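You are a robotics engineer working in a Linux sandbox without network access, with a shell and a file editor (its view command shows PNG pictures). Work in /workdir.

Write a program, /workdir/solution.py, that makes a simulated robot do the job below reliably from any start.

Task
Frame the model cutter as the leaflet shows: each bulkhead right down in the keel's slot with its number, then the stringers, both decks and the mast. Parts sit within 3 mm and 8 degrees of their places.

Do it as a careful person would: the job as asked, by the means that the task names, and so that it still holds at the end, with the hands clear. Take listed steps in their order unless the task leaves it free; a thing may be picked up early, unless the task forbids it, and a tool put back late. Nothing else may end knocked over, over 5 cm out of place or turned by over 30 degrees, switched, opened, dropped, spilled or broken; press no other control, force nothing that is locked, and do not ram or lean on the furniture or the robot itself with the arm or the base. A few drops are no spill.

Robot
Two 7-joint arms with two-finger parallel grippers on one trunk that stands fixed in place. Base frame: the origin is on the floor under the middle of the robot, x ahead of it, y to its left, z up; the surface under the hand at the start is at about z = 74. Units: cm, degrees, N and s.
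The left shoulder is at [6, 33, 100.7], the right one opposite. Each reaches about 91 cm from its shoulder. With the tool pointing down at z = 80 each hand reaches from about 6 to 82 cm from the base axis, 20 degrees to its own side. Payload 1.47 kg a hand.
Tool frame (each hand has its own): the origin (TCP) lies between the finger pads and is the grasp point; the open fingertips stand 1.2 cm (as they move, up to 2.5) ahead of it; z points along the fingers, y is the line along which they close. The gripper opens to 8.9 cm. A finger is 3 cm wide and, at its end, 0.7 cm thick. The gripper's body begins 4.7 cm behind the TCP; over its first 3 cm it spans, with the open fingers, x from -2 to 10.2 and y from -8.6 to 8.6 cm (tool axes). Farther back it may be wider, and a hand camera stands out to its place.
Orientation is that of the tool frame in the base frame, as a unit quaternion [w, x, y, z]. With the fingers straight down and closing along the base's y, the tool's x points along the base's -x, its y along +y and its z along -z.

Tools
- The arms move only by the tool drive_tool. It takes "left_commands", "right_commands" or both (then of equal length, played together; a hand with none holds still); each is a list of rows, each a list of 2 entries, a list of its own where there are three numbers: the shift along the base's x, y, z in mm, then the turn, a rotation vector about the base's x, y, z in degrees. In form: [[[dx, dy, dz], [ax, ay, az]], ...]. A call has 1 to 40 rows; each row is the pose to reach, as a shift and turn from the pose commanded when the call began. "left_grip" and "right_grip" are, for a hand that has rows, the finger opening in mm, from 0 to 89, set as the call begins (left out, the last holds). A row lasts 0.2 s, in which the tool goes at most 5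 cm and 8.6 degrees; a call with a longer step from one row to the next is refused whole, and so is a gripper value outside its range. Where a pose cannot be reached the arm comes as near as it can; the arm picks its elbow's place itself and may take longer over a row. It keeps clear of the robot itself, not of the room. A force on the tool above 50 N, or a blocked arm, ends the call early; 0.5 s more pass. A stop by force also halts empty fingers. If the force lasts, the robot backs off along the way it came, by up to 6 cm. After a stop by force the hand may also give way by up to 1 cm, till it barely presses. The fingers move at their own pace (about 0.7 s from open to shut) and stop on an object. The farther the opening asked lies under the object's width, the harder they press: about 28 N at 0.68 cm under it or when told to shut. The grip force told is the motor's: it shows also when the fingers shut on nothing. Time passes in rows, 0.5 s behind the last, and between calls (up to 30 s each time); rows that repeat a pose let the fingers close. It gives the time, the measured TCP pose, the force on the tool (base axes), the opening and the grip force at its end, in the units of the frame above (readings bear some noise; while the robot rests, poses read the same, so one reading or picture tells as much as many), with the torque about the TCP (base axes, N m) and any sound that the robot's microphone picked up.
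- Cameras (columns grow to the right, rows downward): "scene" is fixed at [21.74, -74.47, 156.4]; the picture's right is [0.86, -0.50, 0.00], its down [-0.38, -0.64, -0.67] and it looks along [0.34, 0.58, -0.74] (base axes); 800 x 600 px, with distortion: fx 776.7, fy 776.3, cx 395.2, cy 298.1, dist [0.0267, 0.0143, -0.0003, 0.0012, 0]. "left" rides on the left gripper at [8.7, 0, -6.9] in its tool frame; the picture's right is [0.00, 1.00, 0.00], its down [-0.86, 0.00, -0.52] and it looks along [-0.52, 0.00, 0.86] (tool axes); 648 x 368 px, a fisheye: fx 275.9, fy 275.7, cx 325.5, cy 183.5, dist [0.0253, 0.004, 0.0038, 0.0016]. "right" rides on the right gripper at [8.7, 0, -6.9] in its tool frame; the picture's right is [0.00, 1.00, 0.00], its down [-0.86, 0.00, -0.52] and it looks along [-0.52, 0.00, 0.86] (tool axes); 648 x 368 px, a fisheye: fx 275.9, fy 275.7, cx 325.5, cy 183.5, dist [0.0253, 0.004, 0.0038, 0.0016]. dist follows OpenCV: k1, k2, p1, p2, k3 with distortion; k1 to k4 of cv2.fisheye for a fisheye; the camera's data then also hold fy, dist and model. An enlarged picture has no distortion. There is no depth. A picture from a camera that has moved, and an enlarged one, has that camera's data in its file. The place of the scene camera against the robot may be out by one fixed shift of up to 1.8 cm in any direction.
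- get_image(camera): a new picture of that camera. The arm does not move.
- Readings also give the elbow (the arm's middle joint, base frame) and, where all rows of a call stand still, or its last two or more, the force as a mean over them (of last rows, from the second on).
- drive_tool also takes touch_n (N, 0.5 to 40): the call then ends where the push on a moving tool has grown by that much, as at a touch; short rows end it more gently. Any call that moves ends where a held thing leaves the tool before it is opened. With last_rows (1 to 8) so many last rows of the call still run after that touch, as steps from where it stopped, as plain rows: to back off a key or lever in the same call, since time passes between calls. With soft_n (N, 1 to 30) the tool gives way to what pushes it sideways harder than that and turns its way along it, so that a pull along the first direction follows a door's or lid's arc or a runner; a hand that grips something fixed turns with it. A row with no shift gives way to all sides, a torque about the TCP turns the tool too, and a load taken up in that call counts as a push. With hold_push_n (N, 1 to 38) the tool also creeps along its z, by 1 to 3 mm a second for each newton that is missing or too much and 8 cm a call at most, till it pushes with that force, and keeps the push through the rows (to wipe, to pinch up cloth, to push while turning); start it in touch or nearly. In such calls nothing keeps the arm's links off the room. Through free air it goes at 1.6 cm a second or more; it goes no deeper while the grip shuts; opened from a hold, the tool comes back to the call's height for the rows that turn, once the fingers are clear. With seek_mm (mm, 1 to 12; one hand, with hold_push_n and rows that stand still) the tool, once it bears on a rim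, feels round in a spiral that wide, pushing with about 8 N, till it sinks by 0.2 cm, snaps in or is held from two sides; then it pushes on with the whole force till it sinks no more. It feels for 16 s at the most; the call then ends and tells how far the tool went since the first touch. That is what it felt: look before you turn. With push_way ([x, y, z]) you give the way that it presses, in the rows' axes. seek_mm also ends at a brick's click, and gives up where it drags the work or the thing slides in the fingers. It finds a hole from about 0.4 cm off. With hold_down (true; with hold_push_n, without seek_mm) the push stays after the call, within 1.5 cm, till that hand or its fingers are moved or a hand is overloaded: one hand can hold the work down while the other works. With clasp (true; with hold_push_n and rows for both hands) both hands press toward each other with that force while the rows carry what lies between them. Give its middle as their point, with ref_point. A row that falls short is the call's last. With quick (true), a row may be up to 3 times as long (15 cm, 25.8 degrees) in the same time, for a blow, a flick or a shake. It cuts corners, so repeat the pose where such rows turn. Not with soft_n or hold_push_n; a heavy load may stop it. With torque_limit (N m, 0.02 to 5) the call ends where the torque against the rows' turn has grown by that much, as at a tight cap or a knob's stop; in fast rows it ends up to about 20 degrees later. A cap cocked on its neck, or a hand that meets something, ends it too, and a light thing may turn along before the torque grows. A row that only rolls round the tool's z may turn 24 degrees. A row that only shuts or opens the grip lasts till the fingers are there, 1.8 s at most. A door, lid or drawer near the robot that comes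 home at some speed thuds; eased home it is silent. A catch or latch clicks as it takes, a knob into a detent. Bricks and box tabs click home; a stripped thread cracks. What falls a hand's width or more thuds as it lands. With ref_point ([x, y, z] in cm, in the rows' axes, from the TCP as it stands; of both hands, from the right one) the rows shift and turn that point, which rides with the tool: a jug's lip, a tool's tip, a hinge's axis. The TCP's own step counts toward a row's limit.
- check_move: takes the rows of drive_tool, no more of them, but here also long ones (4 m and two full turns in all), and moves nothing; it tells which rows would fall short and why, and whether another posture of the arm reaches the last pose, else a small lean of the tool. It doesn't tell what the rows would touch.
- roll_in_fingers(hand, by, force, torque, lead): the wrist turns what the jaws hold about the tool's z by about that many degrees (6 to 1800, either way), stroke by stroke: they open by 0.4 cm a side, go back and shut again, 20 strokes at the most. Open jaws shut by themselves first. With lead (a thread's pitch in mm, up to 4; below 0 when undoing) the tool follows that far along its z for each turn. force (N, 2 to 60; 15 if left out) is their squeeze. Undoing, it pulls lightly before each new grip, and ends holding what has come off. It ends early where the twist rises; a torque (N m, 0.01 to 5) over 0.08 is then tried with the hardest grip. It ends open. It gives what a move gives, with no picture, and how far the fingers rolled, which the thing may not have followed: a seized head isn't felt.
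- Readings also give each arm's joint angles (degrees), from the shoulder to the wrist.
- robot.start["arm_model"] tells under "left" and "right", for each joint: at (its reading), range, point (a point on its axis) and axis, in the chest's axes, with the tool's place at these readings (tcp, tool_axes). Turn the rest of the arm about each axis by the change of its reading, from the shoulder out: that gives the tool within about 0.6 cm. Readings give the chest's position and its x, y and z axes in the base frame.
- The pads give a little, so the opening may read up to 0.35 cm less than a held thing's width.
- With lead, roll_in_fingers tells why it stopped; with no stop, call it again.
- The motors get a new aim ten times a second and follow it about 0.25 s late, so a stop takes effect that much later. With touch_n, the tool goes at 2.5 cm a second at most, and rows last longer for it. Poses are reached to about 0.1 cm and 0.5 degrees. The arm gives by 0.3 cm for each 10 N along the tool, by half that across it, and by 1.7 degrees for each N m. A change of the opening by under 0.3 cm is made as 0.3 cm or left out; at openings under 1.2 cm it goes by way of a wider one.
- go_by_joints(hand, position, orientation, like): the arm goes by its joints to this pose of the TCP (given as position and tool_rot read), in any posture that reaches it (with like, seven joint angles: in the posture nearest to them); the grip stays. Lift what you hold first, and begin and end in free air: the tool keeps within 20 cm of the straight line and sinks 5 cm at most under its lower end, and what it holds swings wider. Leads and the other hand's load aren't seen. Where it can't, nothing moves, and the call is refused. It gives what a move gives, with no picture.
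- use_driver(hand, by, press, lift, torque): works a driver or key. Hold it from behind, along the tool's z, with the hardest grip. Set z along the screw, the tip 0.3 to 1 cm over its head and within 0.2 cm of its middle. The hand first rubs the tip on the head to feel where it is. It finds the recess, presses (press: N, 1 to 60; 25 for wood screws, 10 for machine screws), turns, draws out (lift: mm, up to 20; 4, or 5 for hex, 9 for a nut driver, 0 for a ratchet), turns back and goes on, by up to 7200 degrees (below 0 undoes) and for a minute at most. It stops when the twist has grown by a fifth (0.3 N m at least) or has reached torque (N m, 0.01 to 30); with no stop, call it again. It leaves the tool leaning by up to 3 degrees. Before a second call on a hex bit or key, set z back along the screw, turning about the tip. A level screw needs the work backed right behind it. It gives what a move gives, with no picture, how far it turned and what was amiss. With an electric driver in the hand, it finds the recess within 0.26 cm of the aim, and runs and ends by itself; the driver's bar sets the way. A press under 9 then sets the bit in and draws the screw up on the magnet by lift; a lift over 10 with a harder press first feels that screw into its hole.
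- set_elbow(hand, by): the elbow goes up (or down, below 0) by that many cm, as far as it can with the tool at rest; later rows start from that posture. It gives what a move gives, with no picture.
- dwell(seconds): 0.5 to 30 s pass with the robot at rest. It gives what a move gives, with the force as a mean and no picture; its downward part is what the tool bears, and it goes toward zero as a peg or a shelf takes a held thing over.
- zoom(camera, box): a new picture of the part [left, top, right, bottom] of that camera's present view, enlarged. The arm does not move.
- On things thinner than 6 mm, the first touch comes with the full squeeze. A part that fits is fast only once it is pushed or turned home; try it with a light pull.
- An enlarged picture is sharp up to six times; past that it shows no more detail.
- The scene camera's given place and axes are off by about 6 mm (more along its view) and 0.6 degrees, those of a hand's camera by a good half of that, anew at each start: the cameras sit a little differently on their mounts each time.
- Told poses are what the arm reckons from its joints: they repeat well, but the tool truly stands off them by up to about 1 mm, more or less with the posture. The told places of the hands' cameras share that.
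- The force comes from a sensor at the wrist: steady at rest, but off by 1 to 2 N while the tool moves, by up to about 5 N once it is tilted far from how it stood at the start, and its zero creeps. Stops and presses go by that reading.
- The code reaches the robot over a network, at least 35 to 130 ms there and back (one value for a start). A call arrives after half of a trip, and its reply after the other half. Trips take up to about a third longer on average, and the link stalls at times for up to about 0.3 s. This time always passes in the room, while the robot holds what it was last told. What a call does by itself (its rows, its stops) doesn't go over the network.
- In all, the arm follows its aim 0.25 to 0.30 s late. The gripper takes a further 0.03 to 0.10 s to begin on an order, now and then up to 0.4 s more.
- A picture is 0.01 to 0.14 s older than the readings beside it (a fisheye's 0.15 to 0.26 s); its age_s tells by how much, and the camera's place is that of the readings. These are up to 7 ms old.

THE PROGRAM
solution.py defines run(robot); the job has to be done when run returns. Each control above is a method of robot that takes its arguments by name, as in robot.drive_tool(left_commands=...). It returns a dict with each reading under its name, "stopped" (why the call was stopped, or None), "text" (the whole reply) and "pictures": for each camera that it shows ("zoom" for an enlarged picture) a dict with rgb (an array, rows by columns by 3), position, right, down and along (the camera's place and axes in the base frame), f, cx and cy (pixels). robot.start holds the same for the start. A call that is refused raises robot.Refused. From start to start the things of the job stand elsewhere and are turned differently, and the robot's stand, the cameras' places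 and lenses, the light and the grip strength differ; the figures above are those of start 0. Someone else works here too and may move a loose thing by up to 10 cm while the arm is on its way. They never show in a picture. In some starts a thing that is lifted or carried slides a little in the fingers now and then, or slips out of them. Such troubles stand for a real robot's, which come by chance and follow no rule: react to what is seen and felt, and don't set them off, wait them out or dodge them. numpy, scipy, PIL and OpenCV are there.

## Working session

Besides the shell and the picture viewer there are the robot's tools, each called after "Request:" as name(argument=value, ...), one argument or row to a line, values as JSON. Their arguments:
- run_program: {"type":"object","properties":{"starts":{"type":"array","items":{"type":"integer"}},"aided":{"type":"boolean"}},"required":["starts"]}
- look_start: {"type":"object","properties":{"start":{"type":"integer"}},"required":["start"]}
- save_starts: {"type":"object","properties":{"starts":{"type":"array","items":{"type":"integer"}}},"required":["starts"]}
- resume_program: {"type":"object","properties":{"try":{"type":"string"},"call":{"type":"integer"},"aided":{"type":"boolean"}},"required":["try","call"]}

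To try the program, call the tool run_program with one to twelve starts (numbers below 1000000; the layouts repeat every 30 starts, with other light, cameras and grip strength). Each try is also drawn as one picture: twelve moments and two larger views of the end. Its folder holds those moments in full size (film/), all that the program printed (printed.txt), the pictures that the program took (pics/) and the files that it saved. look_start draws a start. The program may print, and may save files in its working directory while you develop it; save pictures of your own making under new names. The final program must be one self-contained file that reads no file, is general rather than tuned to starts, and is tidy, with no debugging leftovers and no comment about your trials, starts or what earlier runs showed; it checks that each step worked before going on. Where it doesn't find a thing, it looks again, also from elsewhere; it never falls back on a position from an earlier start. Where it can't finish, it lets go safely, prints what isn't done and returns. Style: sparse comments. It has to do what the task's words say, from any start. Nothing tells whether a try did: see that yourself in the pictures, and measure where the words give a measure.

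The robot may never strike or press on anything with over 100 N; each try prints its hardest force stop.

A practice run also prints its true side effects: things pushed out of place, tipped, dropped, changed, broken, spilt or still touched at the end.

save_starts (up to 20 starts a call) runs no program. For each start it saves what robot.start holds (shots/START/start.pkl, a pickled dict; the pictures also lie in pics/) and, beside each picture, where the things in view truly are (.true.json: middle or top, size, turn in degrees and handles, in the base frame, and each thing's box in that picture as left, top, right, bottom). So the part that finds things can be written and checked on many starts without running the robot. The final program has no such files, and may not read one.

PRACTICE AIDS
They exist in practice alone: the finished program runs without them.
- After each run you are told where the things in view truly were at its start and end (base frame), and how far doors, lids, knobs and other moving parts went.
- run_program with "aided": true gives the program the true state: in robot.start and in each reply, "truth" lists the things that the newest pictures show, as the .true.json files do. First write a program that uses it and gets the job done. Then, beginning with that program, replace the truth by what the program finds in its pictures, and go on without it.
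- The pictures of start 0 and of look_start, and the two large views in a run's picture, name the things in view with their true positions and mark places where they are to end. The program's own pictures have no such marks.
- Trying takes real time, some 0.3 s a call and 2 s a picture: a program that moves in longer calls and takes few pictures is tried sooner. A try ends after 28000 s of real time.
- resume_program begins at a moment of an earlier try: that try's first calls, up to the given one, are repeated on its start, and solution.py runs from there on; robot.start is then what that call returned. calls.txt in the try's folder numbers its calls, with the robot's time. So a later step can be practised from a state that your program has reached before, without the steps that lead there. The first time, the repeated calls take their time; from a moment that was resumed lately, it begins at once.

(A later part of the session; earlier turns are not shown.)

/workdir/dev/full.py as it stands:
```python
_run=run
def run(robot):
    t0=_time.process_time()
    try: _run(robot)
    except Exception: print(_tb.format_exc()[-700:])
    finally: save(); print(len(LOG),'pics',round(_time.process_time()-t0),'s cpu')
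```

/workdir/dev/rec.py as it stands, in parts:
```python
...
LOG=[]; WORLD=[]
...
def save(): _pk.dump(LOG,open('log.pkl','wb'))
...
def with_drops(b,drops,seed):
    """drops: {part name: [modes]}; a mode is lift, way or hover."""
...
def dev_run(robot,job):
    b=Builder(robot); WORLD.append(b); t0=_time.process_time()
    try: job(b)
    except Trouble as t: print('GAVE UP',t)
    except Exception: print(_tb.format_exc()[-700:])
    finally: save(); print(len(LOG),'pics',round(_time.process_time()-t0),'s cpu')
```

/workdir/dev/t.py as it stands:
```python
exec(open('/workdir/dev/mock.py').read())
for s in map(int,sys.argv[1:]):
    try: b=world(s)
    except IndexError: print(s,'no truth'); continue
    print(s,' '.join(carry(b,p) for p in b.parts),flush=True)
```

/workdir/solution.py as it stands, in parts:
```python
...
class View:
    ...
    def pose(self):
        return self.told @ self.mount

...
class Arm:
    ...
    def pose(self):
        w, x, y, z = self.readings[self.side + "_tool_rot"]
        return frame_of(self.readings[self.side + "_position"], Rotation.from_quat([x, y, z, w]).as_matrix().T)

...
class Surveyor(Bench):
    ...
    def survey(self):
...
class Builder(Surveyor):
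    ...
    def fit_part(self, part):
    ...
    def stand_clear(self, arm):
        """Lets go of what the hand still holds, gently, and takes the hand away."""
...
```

```bash
cd /workdir && cat >> dev/rec.py <<'E'
class Budget(BaseException): pass
BUDGET=[260]
_rec0=Arm.look
def _rec1(self,points=None):
    if len(LOG)>BUDGET[0]: raise Budget
    f=_sys._getframe(1)
    while f.f_code.co_name.startswith('<'): f=f.f_back
    return _rec0(self,points,f.f_code.co_name)
Arm.look=_rec1
E
sed -i 's/    except Exception: print(_tb.format_exc()\[-700:\])/    except Exception: print(_tb.format_exc()[-700:])\n    except Budget: print("OVER BUDGET")/' dev/rec.py dev/full.py
cat > dev/e11.py <<'E'
def run(robot):
    BUDGET[0]=330
    def job(b):
        b.survey()
        seed=int(abs(b.keel.pose[0,3])*1000); r=np.random.default_rng(seed)
        D={f'bulkhead {r.integers(1,10)}':['lift'],'first stringer':[r.choice(['lift','way','hover'])],'fore deck':['lift'],'aft deck':[r.choice(['lift','way'])],'mast':['lift']}
        with_drops(b,D,seed)
        for part in b.parts:
            n=len(LOG); b.fit_part(part); save()
            if part.holder is not b.keel: print('FAILED',part.name,len(LOG)-n)
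        for a in b.arms: b.stand_clear(a)
    dev_run(robot,job)
E
cat src/*.py dev/rec.py dev/e11.py > solution.py; python -m pyflakes solution.py | head; python dev/t.py 3 14 | cut -c1-200
```

```text
3 r0.0/0 r0.0/0 r0.0/0 r1.5/0 r1.5/0 r0.0/0 r0.0/0 r0.0/0 r0.0/0 r2.4/12 r0.7/0 r0.0/0 r0.0/0 r0.0/0
14 l0.0/0 l0.0/0 r0.0/0 r1.5/0 r1.5/0 r0.0/0 r0.0/0 r0.0/0 r0.0/0 l1.1/12 r2.0/0 l0.0/0 r0.0/0 r0.4/12
python3.13: No module named pyflakes
```

Request:
run_program(
  starts=[1,3,4,9,12,19,25,27],
  aided=true,
)

```text
start 1: the program ran to its end; ended at 1427 s after 640 calls; force stops 3, the hardest at 50 N; side effects: none; picture: runs/021_start1/film.png
truly, at the start (base frame, cm): cutter keel middle [62.5, -15.5, 78.6], turned -95.0 degrees; number one bulkhead middle [40.0, -15.7, 77.6], turned -90.0 degrees; number two bulkhead middle [49.6, -15.7, 78.1], turned -90.0 degrees; number three bulkhead middle [44.8, -3.9, 78.0], turned -90.0 degrees; number four bulkhead middle [44.8, -27.5, 78.0], turned -90.0 degrees; number five bulkhead middle [49.6, -27.5, 78.0], turned -90.0 degrees; number six bulkhead middle [40.0, -3.9, 78.0], turned -90.0 degrees; number seven bulkhead middle [49.6, -3.9, 77.9], turned -90.0 degrees; number eight bulkhead middle [40.0, -27.5, 78.1], turned -90.0 degrees; number nine bulkhead middle [44.8, -15.7, 77.5], turned -90.0 degrees; stringer middle [70.4, 17.5, 74.7], turned 175.0 degrees; stringer middle [64.4, -46.2, 74.7], turned -16.0 degrees; pointed fore deck middle [38.6, 10.2, 74.9], turned 36.0 degrees; blunt aft deck middle [39.4, -42.8, 74.9], turned -6.0 degrees; wooden mast middle [49.6, -34.7, 82.3], turned 90.0 degrees; mast middle [49.4, 24.8, 80.5], turned -90.0 degrees
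truly, at the end (base frame, cm): cutter keel middle [62.5, -15.5, 78.6], turned -95.0 degrees; number one bulkhead middle [64.0, 0.4, 80.4], turned -5.0 degrees; number two bulkhead middle [63.7, -3.6, 80.4], turned -5.0 degrees; number three bulkhead middle [63.3, -7.6, 80.0], turned 175.0 degrees; number four bulkhead middle [62.9, -11.5, 80.0], turned -5.0 degrees; number five bulkhead middle [62.6, -15.5, 80.0], turned -5.0 degrees; number six bulkhead middle [62.2, -19.5, 80.0], turned 175.0 degrees; number seven bulkhead middle [61.8, -23.5, 80.0], turned 175.0 degrees; number eight bulkhead middle [61.5, -27.5, 80.5], turned 175.0 degrees; number nine bulkhead middle [61.1, -31.5, 80.4], turned -5.0 degrees; stringer middle [59.8, -15.3, 83.2], turned 85.0 degrees; stringer middle [65.4, -15.7, 83.2], turned -95.0 degrees; pointed fore deck middle [63.9, -0.6, 84.1], turned -95.0 degrees; blunt aft deck middle [61.2, -30.1, 84.1], turned -95.0 degrees; wooden mast middle [44.9, -42.1, 74.4], turned -52.0 degrees; funnel middle [41.3, 47.7, 76.7], turned 90.0 degrees
dropped for the test
the bulkhead 2 was not as it had been
the bulkhead 2 was not as it had been
dropped for the test
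dropped for the test
dropped for the test
dropped for the test
the right arm did not get to its goal
the right arm did not get to its goal
the right arm did not get to its goal
FAILED mast 7
126 pics 281 s cpu

start 3: the program ran to its end; ended at 1390 s after 660 calls; force stops 0; side effects: none; picture: runs/021_start3/film.png
truly, at the start (base frame, cm): cutter keel middle [63.9, -22.2, 78.6], turned -90.0 degrees; number one bulkhead middle [38.2, -19.5, 77.6], turned -79.0 degrees; number two bulkhead middle [47.6, -17.5, 78.1], turned -79.0 degrees; number three bulkhead middle [40.5, -6.9, 78.0], turned -79.0 degrees; number four bulkhead middle [45.2, -30.1, 78.0], turned -79.0 degrees; number five bulkhead middle [49.9, -29.1, 78.0], turned -79.0 degrees; number six bulkhead middle [35.8, -7.9, 78.0], turned -79.0 degrees; number seven bulkhead middle [45.2, -6.0, 77.9], turned -79.0 degrees; number eight bulkhead middle [40.5, -31.0, 78.1], turned -79.0 degrees; number nine bulkhead middle [42.9, -18.5, 77.5], turned -79.0 degrees; stringer middle [73.2, 6.6, 74.7], turned 164.0 degrees; stringer middle [55.9, -49.4, 74.7], turned -161.0 degrees; pointed fore deck middle [49.4, 7.4, 74.9], turned 111.0 degrees; blunt aft deck middle [40.5, -46.1, 74.9], turned 176.0 degrees; wooden mast middle [51.4, -36.2, 82.3], turned 101.0 degrees; mast middle [49.4, 19.8, 80.5], turned -90.0 degrees
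truly, at the end (base frame, cm): cutter keel middle [63.9, -22.2, 78.6], turned -90.0 degrees; number one bulkhead middle [63.9, -6.2, 80.4], turned 180.0 degrees; number two bulkhead middle [63.9, -10.2, 80.4], turned -180.0 degrees; number three bulkhead middle [63.9, -14.2, 80.0], turned -180.0 degrees; number four bulkhead middle [63.9, -18.2, 80.0], turned 0.0 degrees; number five bulkhead middle [63.9, -22.2, 80.0], turned -180.0 degrees; number six bulkhead middle [63.9, -26.2, 80.0], turned 3.0 degrees; number seven bulkhead middle [63.9, -30.2, 80.0], turned 177.0 degrees; number eight bulkhead middle [63.9, -34.2, 80.5], turned 178.0 degrees; number nine bulkhead middle [63.9, -38.2, 80.4], turned 0.0 degrees; stringer middle [66.7, -22.1, 83.2], turned 90.0 degrees; stringer middle [61.1, -22.1, 83.2], turned 90.0 degrees; pointed fore deck middle [63.9, -7.3, 84.1], turned -90.0 degrees; blunt aft deck middle [63.9, -36.9, 84.1], turned -90.0 degrees; wooden mast middle [63.9, -20.2, 88.5], turned -90.0 degrees; funnel middle [41.3, 42.7, 76.7], turned 90.0 degrees
dropped for the test
dropped for the test
dropped for the test
dropped for the test
dropped for the test
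144 pics 215 s cpu

start 4: the program ran to its end; ended at 1323 s after 620 calls; force stops 0; side effects: none; picture: runs/021_start4/film.png
truly, at the start (base frame, cm): cutter keel middle [57.0, -16.6, 78.6], turned -87.0 degrees; number one bulkhead middle [30.3, -15.2, 77.6], turned -87.0 degrees; number two bulkhead middle [39.9, -14.6, 78.1], turned -87.0 degrees; number three bulkhead middle [34.4, -3.1, 78.0], turned -87.0 degrees; number four bulkhead middle [35.8, -26.7, 78.0], turned -87.0 degrees; number five bulkhead middle [40.5, -26.4, 78.0], turned -87.0 degrees; number six bulkhead middle [29.6, -3.4, 78.0], turned -87.0 degrees; number seven bulkhead middle [39.2, -2.8, 77.9], turned -87.0 degrees; number eight bulkhead middle [31.0, -26.9, 78.1], turned -87.0 degrees; number nine bulkhead middle [35.1, -14.9, 77.5], turned -87.0 degrees; stringer middle [68.0, 9.5, 74.7], turned 12.0 degrees; stringer middle [62.5, -43.0, 74.7], turned -179.0 degrees; pointed fore deck middle [43.9, 13.6, 74.9], turned 89.0 degrees; blunt aft deck middle [36.2, -45.4, 74.9], turned 126.0 degrees; wooden mast middle [41.0, -33.6, 82.3], turned 93.0 degrees; mast middle [44.4, 24.8, 80.5], turned -90.0 degrees
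truly, at the end (base frame, cm): cutter keel middle [57.0, -16.6, 78.6], turned -87.0 degrees; number one bulkhead middle [56.3, -0.6, 80.4], turned -177.0 degrees; number two bulkhead middle [56.5, -4.6, 80.4], turned -177.0 degrees; number three bulkhead middle [56.7, -8.6, 80.0], turned -177.0 degrees; number four bulkhead middle [56.9, -12.6, 80.0], turned 3.0 degrees; number five bulkhead middle [57.1, -16.6, 80.0], turned 3.0 degrees; number six bulkhead middle [57.2, -20.6, 80.0], turned 3.0 degrees; number seven bulkhead middle [57.4, -24.6, 80.0], turned 3.0 degrees; number eight bulkhead middle [57.6, -28.6, 80.5], turned -177.0 degrees; number nine bulkhead middle [57.8, -32.6, 80.4], turned -177.0 degrees; stringer middle [59.9, -16.5, 83.2], turned 93.0 degrees; stringer middle [54.3, -16.7, 83.2], turned -87.0 degrees; pointed fore deck middle [56.3, -1.8, 84.1], turned -87.0 degrees; blunt aft deck middle [57.7, -31.3, 84.1], turned -87.0 degrees; wooden mast middle [56.9, -14.6, 88.5], turned -128.0 degrees; funnel middle [36.3, 47.7, 76.7], turned 90.0 degrees
dropped for the test
the right arm did not get to its goal
dropped for the test
dropped for the test
dropped for the test
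dropped for the test
131 pics 211 s cpu

start 9: the program ran to its end; ended at 2341 s after 837 calls; force stops 0; side effects: none; picture: runs/021_start9/film.png
truly, at the start (base frame, cm): cutter keel middle [57.6, -12.7, 78.6], turned -84.0 degrees; number one bulkhead middle [35.0, -10.7, 77.6], turned -90.0 degrees; number two bulkhead middle [44.6, -10.7, 78.1], turned -90.0 degrees; number three bulkhead middle [39.8, 1.1, 78.0], turned -90.0 degrees; number four bulkhead middle [39.8, -22.5, 78.0], turned -90.0 degrees; number five bulkhead middle [44.6, -22.5, 78.0], turned -90.0 degrees; number six bulkhead middle [35.0, 1.1, 78.0], turned -90.0 degrees; number seven bulkhead middle [44.6, 1.1, 77.9], turned -90.0 degrees; number eight bulkhead middle [35.0, -22.5, 78.1], turned -90.0 degrees; number nine bulkhead middle [39.8, -10.7, 77.5], turned -90.0 degrees; stringer middle [53.4, 18.3, 74.7], turned 16.0 degrees; stringer middle [54.0, -39.1, 74.7], turned -3.0 degrees; pointed fore deck middle [37.1, 14.9, 74.9], turned 107.0 degrees; blunt aft deck middle [36.7, -39.7, 74.9], turned -146.0 degrees; wooden mast middle [44.6, -29.7, 82.3], turned 90.0 degrees; mast middle [44.4, 29.8, 80.5], turned -90.0 degrees
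truly, at the end (base frame, cm): cutter keel middle [57.6, -12.7, 78.6], turned -84.0 degrees; number one bulkhead middle [55.9, 3.2, 80.4], turned -173.0 degrees; number two bulkhead middle [56.3, -0.7, 80.4], turned -174.0 degrees; number three bulkhead middle [45.1, 0.3, 78.0], turned -91.0 degrees; number four bulkhead middle [57.2, -8.7, 80.0], turned 6.0 degrees; number five bulkhead middle [57.6, -12.7, 80.0], turned 6.0 degrees; number six bulkhead middle [58.0, -16.6, 80.0], turned 6.0 degrees; number seven bulkhead middle [46.0, 1.0, 77.9], turned -91.0 degrees; number eight bulkhead middle [58.8, -24.6, 80.5], turned -174.0 degrees; number nine bulkhead middle [59.3, -28.6, 80.4], turned 6.0 degrees; stringer middle [54.8, -12.9, 83.2], turned -84.0 degrees; stringer middle [60.4, -12.5, 83.2], turned 96.0 degrees; pointed fore deck middle [56.0, 2.1, 84.1], turned -84.0 degrees; blunt aft deck middle [59.1, -27.3, 84.1], turned -84.0 degrees; wooden mast middle [57.4, -10.7, 88.5], turned 112.0 degrees; funnel middle [36.3, 52.7, 76.7], turned 90.0 degrees
dropped for the test
cannot find the bulkhead 3
FAILED bulkhead 3 70
the bulkhead 7 was not as it had been
the bulkhead 7 was not as it had been
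the bulkhead 7 was not as it had been
FAILED bulkhead 7 12
dropped for the test
dropped for the test
dropped for the test
the mast was not as it had been
dropped for the test
204 pics 844 s cpu

start 12: the program ran to its end; ended at 1982 s after 813 calls; force stops 4, the hardest at 78 N; side effects: none; picture: runs/021_start12/film.png
truly, at the start (base frame, cm): cutter keel middle [58.7, -18.6, 78.6], turned -91.0 degrees; number one bulkhead middle [31.8, -19.3, 77.6], turned -91.0 degrees; number two bulkhead middle [41.4, -19.5, 78.1], turned -91.0 degrees; number three bulkhead middle [36.8, -7.6, 78.0], turned -91.0 degrees; number four bulkhead middle [36.4, -31.2, 78.0], turned -91.0 degrees; number five bulkhead middle [41.2, -31.3, 78.0], turned -91.0 degrees; number six bulkhead middle [32.0, -7.5, 78.0], turned -91.0 degrees; number seven bulkhead middle [41.6, -7.7, 77.9], turned -91.0 degrees; number eight bulkhead middle [31.6, -31.1, 78.1], turned -91.0 degrees; number nine bulkhead middle [36.6, -19.4, 77.5], turned -91.0 degrees; stringer middle [65.5, 13.2, 74.7], turned 7.0 degrees; stringer middle [49.5, -46.8, 74.7], turned -152.0 degrees; pointed fore deck middle [36.0, 10.6, 74.9], turned 67.0 degrees; blunt aft deck middle [31.7, -48.1, 74.9], turned 107.0 degrees; wooden mast middle [41.0, -38.5, 82.3], turned 89.0 degrees; bulkhead rack middle [36.5, -20.9, 75.7], turned -91.0 degrees
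truly, at the end (base frame, cm): cutter keel middle [58.7, -18.6, 78.6], turned -91.0 degrees; number one bulkhead middle [59.0, -2.6, 80.4], turned -1.0 degrees; number two bulkhead middle [58.9, -6.6, 80.4], turned -1.0 degrees; number three bulkhead middle [58.8, -10.6, 80.0], turned 179.0 degrees; number four bulkhead middle [40.1, -31.5, 77.9], turned -91.0 degrees; number five bulkhead middle [41.3, -31.3, 78.0], turned -91.0 degrees; number six bulkhead middle [58.6, -22.6, 80.0], turned -1.0 degrees; number seven bulkhead middle [58.6, -26.6, 80.0], turned -1.0 degrees; number eight bulkhead middle [58.5, -30.6, 80.5], turned 179.0 degrees; number nine bulkhead middle [58.5, -34.6, 80.4], turned -1.0 degrees; stringer middle [61.5, -18.6, 83.2], turned 89.0 degrees; stringer middle [56.0, -18.5, 83.2], turned 89.0 degrees; pointed fore deck middle [59.0, -3.7, 84.1], turned -91.0 degrees; blunt aft deck middle [58.4, -33.3, 84.1], turned -91.0 degrees; wooden mast middle [41.0, -36.1, 83.8], turned 90.0 degrees; funnel middle [36.3, 42.7, 76.7], turned 90.0 degrees
dropped for the test
no hand can take the bulkhead 4
no hand can take the bulkhead 4
no hand can take the bulkhead 4
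FAILED bulkhead 4 16
no hand can take the bulkhead 5
no hand can take the bulkhead 5
no hand can take the bulkhead 5
FAILED bulkhead 5 9
dropped for the test
dropped for the test
dropped for the test
dropped for the test
cannot find the mast
FAILED mast 72
197 pics 522 s cpu

start 19: the program ran to its end; ended at 1331 s after 630 calls; force stops 0; side effects: none; picture: runs/021_start19/film.png
truly, at the start (base frame, cm): cutter keel middle [62.4, -9.3, 78.6], turned -87.0 degrees; number one bulkhead middle [38.3, -10.1, 77.6], turned -90.0 degrees; number two bulkhead middle [47.9, -10.1, 78.1], turned -90.0 degrees; number three bulkhead middle [43.1, 1.7, 78.0], turned -90.0 degrees; number four bulkhead middle [43.2, -21.9, 78.0], turned -90.0 degrees; number five bulkhead middle [48.0, -21.9, 78.0], turned -90.0 degrees; number six bulkhead middle [38.3, 1.7, 78.0], turned -90.0 degrees; number seven bulkhead middle [47.9, 1.7, 77.9], turned -90.0 degrees; number eight bulkhead middle [38.4, -21.9, 78.1], turned -90.0 degrees; number nine bulkhead middle [43.1, -10.1, 77.5], turned -90.0 degrees; stringer middle [54.7, 19.1, 74.7], turned -6.0 degrees; stringer middle [65.0, -39.7, 74.7], turned 173.0 degrees; pointed fore deck middle [39.2, 13.1, 74.9], turned -175.0 degrees; blunt aft deck middle [48.4, -38.3, 74.9], turned 169.0 degrees; wooden mast middle [48.0, -29.1, 82.3], turned 90.0 degrees; mast middle [49.4, 29.8, 80.5], turned -90.0 degrees
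truly, at the end (base frame, cm): cutter keel middle [62.4, -9.3, 78.6], turned -87.0 degrees; number one bulkhead middle [61.4, 6.6, 80.4], turned 3.0 degrees; number two bulkhead middle [61.7, 2.6, 80.4], turned 3.0 degrees; number three bulkhead middle [61.9, -1.3, 80.0], turned -176.0 degrees; number four bulkhead middle [62.1, -5.3, 80.0], turned 4.0 degrees; number five bulkhead middle [62.4, -9.3, 80.0], turned 4.0 degrees; number six bulkhead middle [62.6, -13.3, 80.0], turned -176.0 degrees; number seven bulkhead middle [62.9, -17.3, 80.0], turned 4.0 degrees; number eight bulkhead middle [63.1, -21.3, 80.5], turned -176.0 degrees; number nine bulkhead middle [63.4, -25.3, 80.4], turned -176.0 degrees; stringer middle [65.2, -9.2, 83.2], turned 93.0 degrees; stringer middle [59.6, -9.6, 83.2], turned 93.0 degrees; pointed fore deck middle [61.5, 5.6, 84.1], turned -87.0 degrees; blunt aft deck middle [63.3, -24.0, 84.1], turned -87.0 degrees; wooden mast middle [62.2, -7.3, 88.5], turned -172.0 degrees; safety goggles middle [15.0, -65.0, 98.7], turned -180.0 degrees
dropped for the test
the bulkhead 2 was not as it had been
the bulkhead 2 was not as it had been
dropped for the test
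dropped for the test
dropped for the test
dropped for the test
132 pics 215 s cpu

start 25: the program ran to its end; ended at 3435 s after 1293 calls; force stops 0; side effects: none; picture: runs/021_start25/film.png
truly, at the start (base frame, cm): cutter keel middle [59.2, -10.8, 78.6], turned -94.0 degrees; number one bulkhead middle [35.0, -10.7, 77.6], turned -90.0 degrees; number two bulkhead middle [44.6, -10.7, 78.1], turned -90.0 degrees; number three bulkhead middle [39.8, 1.1, 78.0], turned -90.0 degrees; number four bulkhead middle [39.8, -22.5, 78.0], turned -90.0 degrees; number five bulkhead middle [44.6, -22.5, 78.0], turned -90.0 degrees; number six bulkhead middle [35.0, 1.1, 78.0], turned -90.0 degrees; number seven bulkhead middle [44.6, 1.1, 77.9], turned -90.0 degrees; number eight bulkhead middle [35.0, -22.5, 78.1], turned -90.0 degrees; number nine bulkhead middle [39.8, -10.7, 77.5], turned -90.0 degrees; stringer middle [59.0, 21.7, 74.7], turned -128.0 degrees; stringer middle [48.9, -41.6, 74.7], turned -144.0 degrees; pointed fore deck middle [41.8, 13.5, 74.9], turned 6.0 degrees; blunt aft deck middle [33.4, -38.3, 74.9], turned 105.0 degrees; wooden mast middle [44.6, -29.7, 82.3], turned 90.0 degrees; mast middle [44.4, 29.8, 80.5], turned -90.0 degrees
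truly, at the end (base frame, cm): cutter keel middle [59.2, -10.8, 78.6], turned -94.0 degrees; number one bulkhead middle [60.3, 5.2, 80.4], turned 176.0 degrees; number two bulkhead middle [60.0, 1.2, 80.4], turned 176.0 degrees; number three bulkhead middle [59.8, -2.8, 80.0], turned 177.0 degrees; number four bulkhead middle [59.5, -6.8, 80.0], turned -3.0 degrees; number five bulkhead middle [59.3, -10.8, 80.0], turned -3.0 degrees; number six bulkhead middle [59.0, -14.7, 80.0], turned 177.0 degrees; number seven bulkhead middle [58.7, -18.7, 80.0], turned 177.0 degrees; number eight bulkhead middle [58.5, -22.7, 80.5], turned -6.0 degrees; number nine bulkhead middle [32.4, -10.8, 75.6], turned -92.0 degrees; stringer middle [56.5, -10.7, 83.2], turned -94.0 degrees; stringer middle [62.1, -11.0, 83.2], turned 86.0 degrees; pointed fore deck middle [60.3, 4.1, 84.1], turned -93.0 degrees; blunt aft deck middle [34.0, -42.0, 74.9], turned 0.0 degrees; wooden mast middle [59.4, -8.7, 88.5], turned 76.0 degrees; funnel middle [36.3, 52.7, 76.7], turned 90.0 degrees
dropped for the test
the right arm did not get to its goal
cannot find the bulkhead 9
FAILED bulkhead 9 122
dropped for the test
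dropped for the test
dropped for the test
FAILED aft deck 95
dropped for the test
318 pics 1187 s cpu

start 27: the program ran to its end; ended at 2491 s after 1070 calls; force stops 0; side effects: none; picture: runs/021_start27/film.png
truly, at the start (base frame, cm): cutter keel middle [56.9, -13.6, 78.6], turned -96.0 degrees; number one bulkhead middle [32.9, -9.3, 77.6], turned -90.0 degrees; number two bulkhead middle [42.5, -9.2, 78.1], turned -90.0 degrees; number three bulkhead middle [37.6, 2.6, 78.0], turned -90.0 degrees; number four bulkhead middle [37.8, -21.0, 78.0], turned -90.0 degrees; number five bulkhead middle [42.6, -21.0, 78.0], turned -90.0 degrees; number six bulkhead middle [32.8, 2.5, 78.0], turned -90.0 degrees; number seven bulkhead middle [42.4, 2.6, 77.9], turned -90.0 degrees; number eight bulkhead middle [33.0, -21.1, 78.1], turned -90.0 degrees; number nine bulkhead middle [37.7, -9.2, 77.5], turned -90.0 degrees; stringer middle [56.8, 22.1, 74.7], turned -87.0 degrees; stringer middle [53.7, -41.6, 74.7], turned 24.0 degrees; pointed fore deck middle [30.3, 17.1, 74.9], turned 7.0 degrees; blunt aft deck middle [38.3, -38.0, 74.9], turned -157.0 degrees; wooden mast middle [42.6, -28.2, 82.3], turned 90.0 degrees; mast middle [44.4, 29.8, 80.5], turned -90.0 degrees
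truly, at the end (base frame, cm): cutter keel middle [56.9, -13.6, 78.6], turned -96.0 degrees; number one bulkhead middle [30.3, -9.6, 75.6], turned -88.0 degrees; number two bulkhead middle [58.2, -1.7, 80.4], turned 174.0 degrees; number three bulkhead middle [57.8, -5.7, 80.0], turned 173.0 degrees; number four bulkhead middle [57.4, -9.6, 80.0], turned -6.0 degrees; number five bulkhead middle [56.9, -13.6, 80.0], turned -6.0 degrees; number six bulkhead middle [56.5, -17.6, 80.0], turned 174.0 degrees; number seven bulkhead middle [56.0, -21.6, 80.0], turned 174.0 degrees; number eight bulkhead middle [55.6, -25.5, 80.5], turned -10.0 degrees; number nine bulkhead middle [55.1, -29.5, 80.4], turned -6.0 degrees; stringer middle [59.7, -13.9, 83.2], turned -96.0 degrees; stringer middle [54.2, -13.1, 83.2], turned 84.0 degrees; pointed fore deck middle [56.9, 28.2, 74.9], turned 179.0 degrees; blunt aft deck middle [47.1, -28.5, 76.3], turned -126.0 degrees; wooden mast middle [57.1, -11.6, 88.5], turned -176.0 degrees; funnel middle [36.3, 52.7, 76.7], turned 90.0 degrees
dropped for the test
the bulkhead 1 was not as it had been
the bulkhead 1 was not as it had been
the bulkhead 1 was not as it had been
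FAILED bulkhead 1 46
dropped for the test
dropped for the test
cannot see how the fore deck lies in the fingers
FAILED fore deck 93
dropped for the test
no hand can take the aft deck
no hand can take the aft deck
no hand can take the aft deck
FAILED aft deck 16
dropped for the test
256 pics 646 s cpu
```

```bash
cd /workdir; ls; wc -l src/*.py dev/*.py; cat src/a_geom.py src/b_models.py
```

```text
dev
old
pics
runs
shots
solution.py
src
start0
   255 src/a_geom.py
   113 src/b_models.py
   440 src/c_view.py
   188 src/d_arm.py
   173 src/e_things.py
   149 src/f_bench.py
   237 src/g_survey.py
   122 src/h_plan.py
   315 src/i_build.py
    22 dev/col.py
    10 dev/col2.py
    81 dev/common.py
    25 dev/e1.py
    18 dev/e10.py
    12 dev/e11.py
    37 dev/e2.py
    49 dev/e3.py
    12 dev/e4.py
    11 dev/e5.py
    14 dev/e6.py
    30 dev/e7.py
    36 dev/e8.py
    16 dev/e9.py
     7 dev/full.py
    33 dev/ids.py
    11 dev/lg.py
    68 dev/lib0.py
    52 dev/mock.py
    10 dev/mont.py
    15 dev/old_keel.py
   127 dev/p1.py
   143 dev/p2.py
    55 dev/p3.py
    35 dev/p4.py
    53 dev/p5.py
    96 dev/p6.py
    81 dev/p7.py
    60 dev/rec.py
    19 dev/rect.py
    14 dev/rk.py
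    19 dev/sm.py
    16 dev/st.py
     6 dev/sub.py
    12 dev/sv.py
     5 dev/t.py
    19 dev/tab.py
     7 dev/tm.py
    26 dev/why.py
  3354 total
"""Frames the model cutter: nine bulkheads, two stringers, both decks and the mast.

Every part has an edge model that is fitted to the hand cameras' pictures. Units: cm, degrees, N.
"""
import contextlib
import functools
import itertools

import cv2
import numpy as np
from scipy.optimize import least_squares, linear_sum_assignment
from scipy.spatial import cKDTree
from scipy.spatial.transform import Rotation

X, Y, Z = np.eye(3)


# ---------------------------------------------------------------- rigid motions

def first_item(pair):
    return pair[0]


def vec(*values):
    return np.array(values, float)


def unit(v):
    return v / (np.linalg.norm(v, axis=-1, keepdims=True) + 1e-12)


def shift(x=0.0, y=0.0, z=0.0):
    pose = np.eye(4)
    pose[:3, 3] = x, y, z
    return pose


def turn(axis, degrees=1.0):
    pose = np.eye(4)
    pose[:3, :3] = cv2.Rodrigues(np.radians(degrees) * np.asarray(axis, float))[0]
    return pose


def twist(x):
    """Shift x[:3] and rotation vector x[3:], in degrees, as a pose."""
    pose = turn(x[3:6])
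    pose[:3, 3] = x[:3]
    return pose


def frame_of(origin, axes):
    pose = shift(*origin)
    pose[:3, :3] = Rotation.from_matrix(np.array(axes, float).T).as_matrix()
    return pose


def turned(pose, rotation):
    """The pose turned about its own origin by a rotation given in the base's axes."""
    result = pose.copy()
    result[:3, :3] = rotation[:3, :3] @ pose[:3, :3]
    return result


def inverse(pose):
    result = np.eye(4)
    result[:3, :3] = pose[:3, :3].T
    result[:3, 3] = -pose[:3, :3].T @ pose[:3, 3]
    return result


def apply(pose, points):
    return np.asarray(points, float) @ pose[:3, :3].T + pose[:3, 3]


def rotvec(pose):
    return np.degrees(Rotation.from_matrix(pose[:3, :3]).as_rotvec())


def flat(x, y, z, yaw):
    return shift(x, y, z) @ turn(Z, yaw)


def heading(direction):
    return float(np.degrees(np.arctan2(direction[1], direction[0])))


def wrap(degrees):
    return (degrees + 180) % 360 - 180


def angle_between(a, b):
    return float(np.degrees(np.arccos(np.clip(unit(a) @ unit(b), -1, 1))))


def swivel(a, b):
    """The least rotation that turns one direction into another."""
    return turn(unit(np.cross(a, b)), angle_between(a, b))


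def about(point, rotation):
    return shift(*point) @ rotation @ shift(*-np.asarray(point))


def overlay(points, targets):
    """The level motion that lays points of the plane onto their targets."""
    a, b = (np.array(group) @ (1, 1j) for group in (points, targets))
    spin = np.exp(1j * np.angle(np.vdot(a - a.mean(), b - b.mean())))
    move = b.mean() - spin * a.mean()
    return flat(move.real, move.imag, 0, np.degrees(np.angle(spin)))


def gap(a, b):
    """Distance and angle between two poses."""
    return np.linalg.norm(a[:3, 3] - b[:3, 3]), np.linalg.norm(rotvec(inverse(a) @ b))


# ---------------------------------------------------------------- edge models

PLANES = {"xy": np.eye(4), "xz": turn(X, 90), "yz": turn(Z, 90) @ turn(X, 90)}


def rectangle(x0, x1, y0, y1):
    return [(x0, y0), (x1, y0), (x1, y1), (x0, y1)]


def circle(x, y, radius, corners=16):
    angles = np.arange(corners) * 2 * np.pi / corners
    return np.c_[x + radius * np.cos(angles), y + radius * np.sin(angles)]


def mirrored(half):
    return list(half) + [(-x, y) for x, y in reversed(list(half))]


def anticlockwise(outline):
    a = np.array(outline, float)
    b = np.roll(a, -1, axis=0)
    return a if np.sum(a[:, 0] * b[:, 1] - a[:, 1] * b[:, 0]) > 0 else a[::-1]


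class Shape:
    """Prisms that hide things, and points along the edges that show in pictures.

    A row of `edges` holds a point, the edge's direction and the normals of its two faces.
    """

    def __init__(self, spacing=0.2, least=1, mahogany=False):
        self.spacing, self.least, self.mahogany = spacing, least, mahogany
        self.edges = np.zeros((0, 4, 3))
        self.solids = []

    def _edge(self, a, b, first, second, weight=1):
        count = max(self.least, round(weight * np.linalg.norm(b - a) / self.spacing))
        rows = np.empty((count, 4, 3))
        rows[:, 0] = a + (np.arange(count)[:, None] + 0.5) / count * (b - a)
        rows[:, 1:] = unit(b - a), first, second
        return rows

    def _take(self, rows, pose):
        rows = rows @ pose[:3, :3].T
        rows[:, 0] += pose[:3, 3]
        self.edges = np.concatenate([self.edges, rows])

    def prism(self, outline, low, high, plane="xy", rims=(-1, 1), sides=1):
        outline = anticlockwise(outline)
        self.solids.append((PLANES[plane], outline, low, high))
        a = np.c_[outline, np.zeros(len(outline))]
        b = np.roll(a, -1, axis=0)
        out = np.cross(unit(b - a), Z)
        rows = [np.zeros((0, 4, 3))]
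        for k in range(len(a)):
            for side in rims:
                level = Z * (high if side > 0 else low)
                rows.append(self._edge(a[k] + level, b[k] + level, side * Z, out[k]))
            if sides:
                rows.append(self._edge(a[k] + Z * low, a[k] + Z * high, out[k - 1], out[k], sides))
        self._take(np.concatenate(rows), PLANES[plane])
        return self

    def block(self, outline, low, high, plane="xy"):
        return self.prism(outline, low, high, plane, rims=(), sides=0)

    def mark(self, outline, pose):
        """An outline drawn on the face whose frame is `pose`."""
        a = np.c_[outline, np.zeros(len(outline))]
        self._take(np.concatenate([self._edge(p, q, Z, Z) for p, q in zip(a, np.roll(a, -1, axis=0))]), pose)
        return self

    def add(self, other, pose=np.eye(4), edges=True):
        self.solids += [(pose @ frame, outline, low, high) for frame, outline, low, high in other.solids]
        if edges:
            self._take(other.edges, pose)
        return self

    def across(self, axis):
        """The shape with only those edges that run across the axis."""
        shape = Shape().add(self)
        shape.edges = self.edges[np.abs(self.edges[:, 1] @ axis) < 0.5]
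        return shape

    def corners(self):
        return np.concatenate([apply(frame, np.c_[outline, np.full(len(outline), level)])
                               for frame, outline, low, high in self.solids for level in (low, high)])

    def surface(self, spacing=0.45):
        """Points all over the solids."""
        points = []
        for frame, outline, low, high in self.solids:
            rim = np.concatenate([np.linspace(a, b, int(np.linalg.norm(b - a) / spacing) + 1, endpoint=False)
                                  for a, b in zip(outline, np.roll(outline, -1, axis=0))])
            grid = itertools.product(*[np.arange(a, b, spacing) for a, b in zip(outline.min(0), outline.max(0))])
            face = [point for point in grid if cv2.pointPolygonTest(np.float32(outline), point, False) > 0]
            layers = [(rim, z) for z in np.linspace(low, high, int((high - low) / spacing) + 2)]
            points += [apply(frame, np.c_[layer, np.full(len(layer), z)])
                       for layer, z in layers + [(face, low), (face, high)] if len(layer)]
        return np.concatenate(points)

    def hides(self, points, eye):
        """Which points cannot be seen from the eye."""
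        hidden = np.zeros(len(points), bool)
        for frame, outline, low, high in self.solids:
            back = inverse(frame)
            start = apply(back, points)
            ray = apply(back, eye) - start + 1e-9
            t0 = (np.r_[outline.min(0), low] - start) / ray
            t1 = (np.r_[outline.max(0), high] - start) / ray
            enter = np.maximum(np.minimum(t0, t1).max(1), 0)
            leave = np.minimum(np.maximum(t0, t1).min(1), 1)
            near = np.flatnonzero((enter < leave) & ~hidden)
            if not len(near):
                continue
            a = (start[near] + (enter[near, None] + 1e-6) * ray[near])[:, None, :2]
            d = ((leave - enter)[near, None] * ray[near])[:, None, :2]
            side, to = np.roll(outline, -1, axis=0) - outline, outline - a
            det = d[..., 0] * side[:, 1] - d[..., 1] * side[:, 0] + 1e-15
            along = (to[..., 0] * side[:, 1] - to[..., 1] * side[:, 0]) / det
            across = (to[..., 0] * d[..., 1] - to[..., 1] * d[..., 0]) / det
            crossed = (across >= 0) & (across < 1) & (along > 0)
            hidden[near] = (crossed.sum(1) % 2 == 1) | (crossed & (along < 1)).any(1)
        return hidden

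    def seen(self, eye):
        """The rows of `edges` that show from the eye."""
        edges = self.edges
        ray = unit(eye - edges[:, 0])
        first, second = (ray * edges[:, 2]).sum(1), (ray * edges[:, 3]).sum(1)
        bend = (edges[:, 2] * edges[:, 3]).sum(1)
        rim = first * second <= 0
        crease = (np.minimum(first, second) > 0.13) & ((bend < 0.85) | (bend > 0.99999))
        edges = edges[(rim | crease) & (np.abs((ray * edges[:, 1]).sum(1)) < 0.95)]
        return edges[~self.hides(lifted(edges), eye)]


def lifted(edges):
    return edges[:, 0] + 0.01 * (edges[:, 2] + edges[:, 3])


# ---------------------------------------------------------------- the kit

TABLE = 74.0
DECK_LEVEL = 9.2

# Number: width, height and fullness of the section.
BULKHEADS = {1: (4.8, 5.6, 1.3), 2: (7.2, 6.1, 1.55), 3: (9.0, 6.4, 1.9), 4: (10.0, 6.4, 2.3), 5: (10.6, 6.4, 2.5),
             6: (10.3, 6.4, 2.3), 7: (9.6, 6.3, 1.95), 8: (8.4, 6.0, 1.7), 9: (6.6, 5.5, 1.5)}

# Outlines of the numbers on the keel's board, in tenths of a millimetre.
DIGITS = {
    1: "-16,101 -68,69 -74,29 -25,67 -16,63 -17,-77 -21,-84 -71,-81 -71,-111 70,-111 72,-106 75,-81 26,-84 23,-78 "
       "24,103",
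    2: "-37,97 -61,78 -70,57 -77,44 -35,43 -21,69 5,72 23,63 29,39 19,18 -62,-59 -74,-83 -77,-111 68,-111 71,-106 "
       "73,-77 -16,-79 -32,-76 -14,-57 42,-10 59,10 67,31 66,64 52,86 30,98 -1,103",
    3: "-15,104 -47,95 -65,77 -76,53 -70,49 -36,47 -27,67 -10,74 7,73 19,65 26,48 22,26 6,15 -25,14 -25,-21 -17,-17 "
       "10,-20 25,-30 31,-45 28,-65 14,-78 -7,-81 -27,-74 -41,-49 -65,-52 -86,-48 -65,-87 -47,-102 -22,-110 11,-111 "
       "47,-101 69,-73 69,-33 51,-11 23,-3 60,21 66,55 58,79 40,95 17,103",
    4: "16,65 16,46 16,-36 11,-38 -54,-39 -48,-33 | 12,102 6,99 -82,-36 -83,-60 -78,-67 13,-66 17,-71 15,-110 "
       "21,-110 56,-113 52,-64 85,-70 83,-36 54,-40 54,98 49,102",
    5: "-62,102 -69,-17 -32,-15 -12,0 15,-1 33,-20 35,-50 26,-71 5,-81 -23,-76 -36,-54 -80,-56 -68,-77 -54,-96 "
       "-29,-109 9,-111 40,-103 61,-86 74,-62 75,-17 61,11 36,28 -2,32 -31,13 -26,69 -21,74 63,73 63,78 67,102",
    6: "-4,-3 21,-9 33,-34 29,-63 17,-76 5,-80 -10,-79 -25,-68 -33,-41 -28,-15 | 11,103 -26,98 -53,77 -69,41 -74,-3 "
       "-71,-45 -59,-79 -37,-102 -8,-111 24,-109 47,-98 63,-79 72,-48 68,-11 47,15 21,24 -8,23 -36,2 -38,11 -28,52 "
       "-12,70 13,71 30,52 69,55 57,76 42,93",
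    7: "64,102 -62,102 -75,107 -72,74 -73,69 13,69 35,72 -27,-31 -44,-107 -39,-111 -5,-111 0,-107 4,-70 21,-15 70,69 "
       "72,104",
    8: "-11,-13 16,-15 32,-31 32,-66 16,-84 -16,-84 -32,-68 -35,-37 -26,-22 | -16,75 10,76 27,63 28,28 12,13 -13,14 "
       "-28,28 -29,59 | -14,103 -49,91 -67,69 -70,43 -63,21 -36,0 -64,-18 -74,-40 -74,-64 -66,-84 -49,-100 -20,-110 "
       "20,-110 53,-98 72,-72 72,-32 56,-10 33,-3 65,25 68,59 56,83 33,99",
    9: "-6,72 17,67 32,37 27,5 2,-8 -21,-2 -33,20 -32,51 -21,66 | -15,102 -43,93 -62,76 -72,53 -72,10 -56,-20 "
       "-30,-35 7,-34 40,-6 29,-51 21,-69 4,-80 -20,-79 -34,-58 -70,-62 -65,-77 -47,-101 -21,-110 8,-111 38,-100 "
       "61,-70 71,-28 70,32 61,64 46,87 21,100",
}


def slot_of(number):
    return 4.0 * number - 20


def cut(middle, width, mouth, floor):
    """A chamfered slot in an outline that runs to the right."""
    left, right, throat = middle - width / 2, middle + width / 2, mouth - 0.225
    return [(left - 0.15, mouth), (left, throat), (left, floor), (right, floor), (right, throat), (right + 0.15, mouth)]


def keel_shape():
    """x runs from the bow to the stern; the origin is under the middle of the board."""
    bow = [(-15.5, 1.6), (-17.25, 2.0), (-19.0, 3.2), (-20.2, 5.6), (-20.7, 9.2), (-19.0, 9.2), (-17.6, 7.0)]
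    slots = [corner for number in BULKHEADS for corner in cut(slot_of(number), 0.536, 7.0, 5.0)]
    stern = [(17.6, 7.0), (18.6, 9.2), (20.0, 9.2), (20.0, 8.0), (18.5, 1.6)]
    shape = Shape().prism(bow + slots + stern, -0.25, 0.25, "xz")
    shape.prism(rectangle(-21.5, 21.5, -6.79, 6.79), 0, 1.48, rims=(1,), sides=0)
    shape.block(rectangle(-15.2, 18.2, -1.2, 1.2), 1.4, 2.4)
    shape.prism(rectangle(-2.8, -1.2, -0.8, 0.8), 7.0, 8.6).mark(circle(-2, 0, 0.45), shift(z=8.6))
    for number, text in DIGITS.items():
        for loop in text.split("|"):
            outline = np.array([pair.split(",") for pair in loop.split()], float) / 100
            shape.mark(outline, shift(slot_of(number), -5.2, 1.62))
    return shape


def bulkhead_shape(number):
    """The origin is the middle of the top edge; y is across the faces."""
    width, height, fullness = BULKHEADS[number]
    angles = np.linspace(0, np.pi / 2, 9)
    side = zip(0.8 + (width / 2 - 0.8) * np.cos(angles) ** (2 / fullness), -height * np.sin(angles) ** (2 / fullness))
    notch = cut(2.8, 0.87, 0, -0.7) if 3 <= number <= 7 else []
    slot = [(0.418, -height), (0.268, 0.225 - height), (0.268, -4.2)]
    shape = Shape(0.15).prism(mirrored(notch + list(side) + slot), -0.25, 0.25, "xz", sides=3)
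    if number in (2, 8):
        shape.prism(rectangle(-0.9, 0.9, -0.25, 0.25), 0, 0.4, rims=())
        shape.mark(rectangle(-0.8, 0.8, -0.15, 0.15), shift(z=0.6))
    return shape


def rack_shape():
    shape = Shape(0.3, mahogany=True)
    shape.prism(rectangle(-17.49, 17.49, -6.18, 6.18), 0, 0.74, rims=(1,), sides=0)
    for row, side in itertools.product((-4.8, 0, 4.8), (-1, 1)):
        shape.prism(rectangle(-17, 17, row + 0.33 * side, row + 0.9 * side), 0.7, 2.26, rims=(1,), sides=0)
    shape.prism(rectangle(17.5, 20.4, 3.4, 6.2), 0, 0.74, rims=(1,), sides=0)
    return shape.prism(circle(19, 4.8, 0.9), 0.7, 3.4, rims=(1,))


def rack_seams():
    """The rack's fainter edges: round its base and along the feet of its rails."""
    shape = Shape(0.3).mark(rectangle(-17.49, 17.49, -6.18, 6.18), shift(z=0.02))
    for row, side in itertools.product((-4.8, 0, 4.8), (-1, 1)):
        shape.mark(rectangle(-17.02, 17.02, row + 0.31 * side, row + 0.92 * side), shift(z=0.76))
    return shape


def stringer_shape():
    return Shape(0.35, 10, mahogany=True).prism(rectangle(-9.5, 9.5, -0.4, 0.4), 0, 1.4)


def deck_shape(half_outline, house):
    """x points to the stern; the origin is in the underside."""
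    outline = half_outline + [(x, -y) for x, y in reversed(half_outline)]
    shape = Shape(0.15).prism(outline, 0, 0.3, rims=(1,), sides=0).mark(outline, turn(X, 180))
    shape.prism(rectangle(house - 1.85, house + 1.85, -1.4, 1.4), 0.3, 1.8)
    for x, y in itertools.product(house + vec(-0.925, 0, 0.925), (-0.6, 0.6)):
        shape.mark(rectangle(x - 0.25, x + 0.25, y - 0.4, y + 0.4), shift(z=1.82))
    return shape


def mast_shape():
    """The origin is the middle of the foot."""
    shape = Shape(0.3).prism(circle(0, 0, 0.4, 24), 0, 11.6, rims=(-1,))
    return shape.block(circle(0, 0, 0.35), 11.6, 13).prism(circle(0, 0, 0.31, 24), 13, 15, rims=(1,))
```

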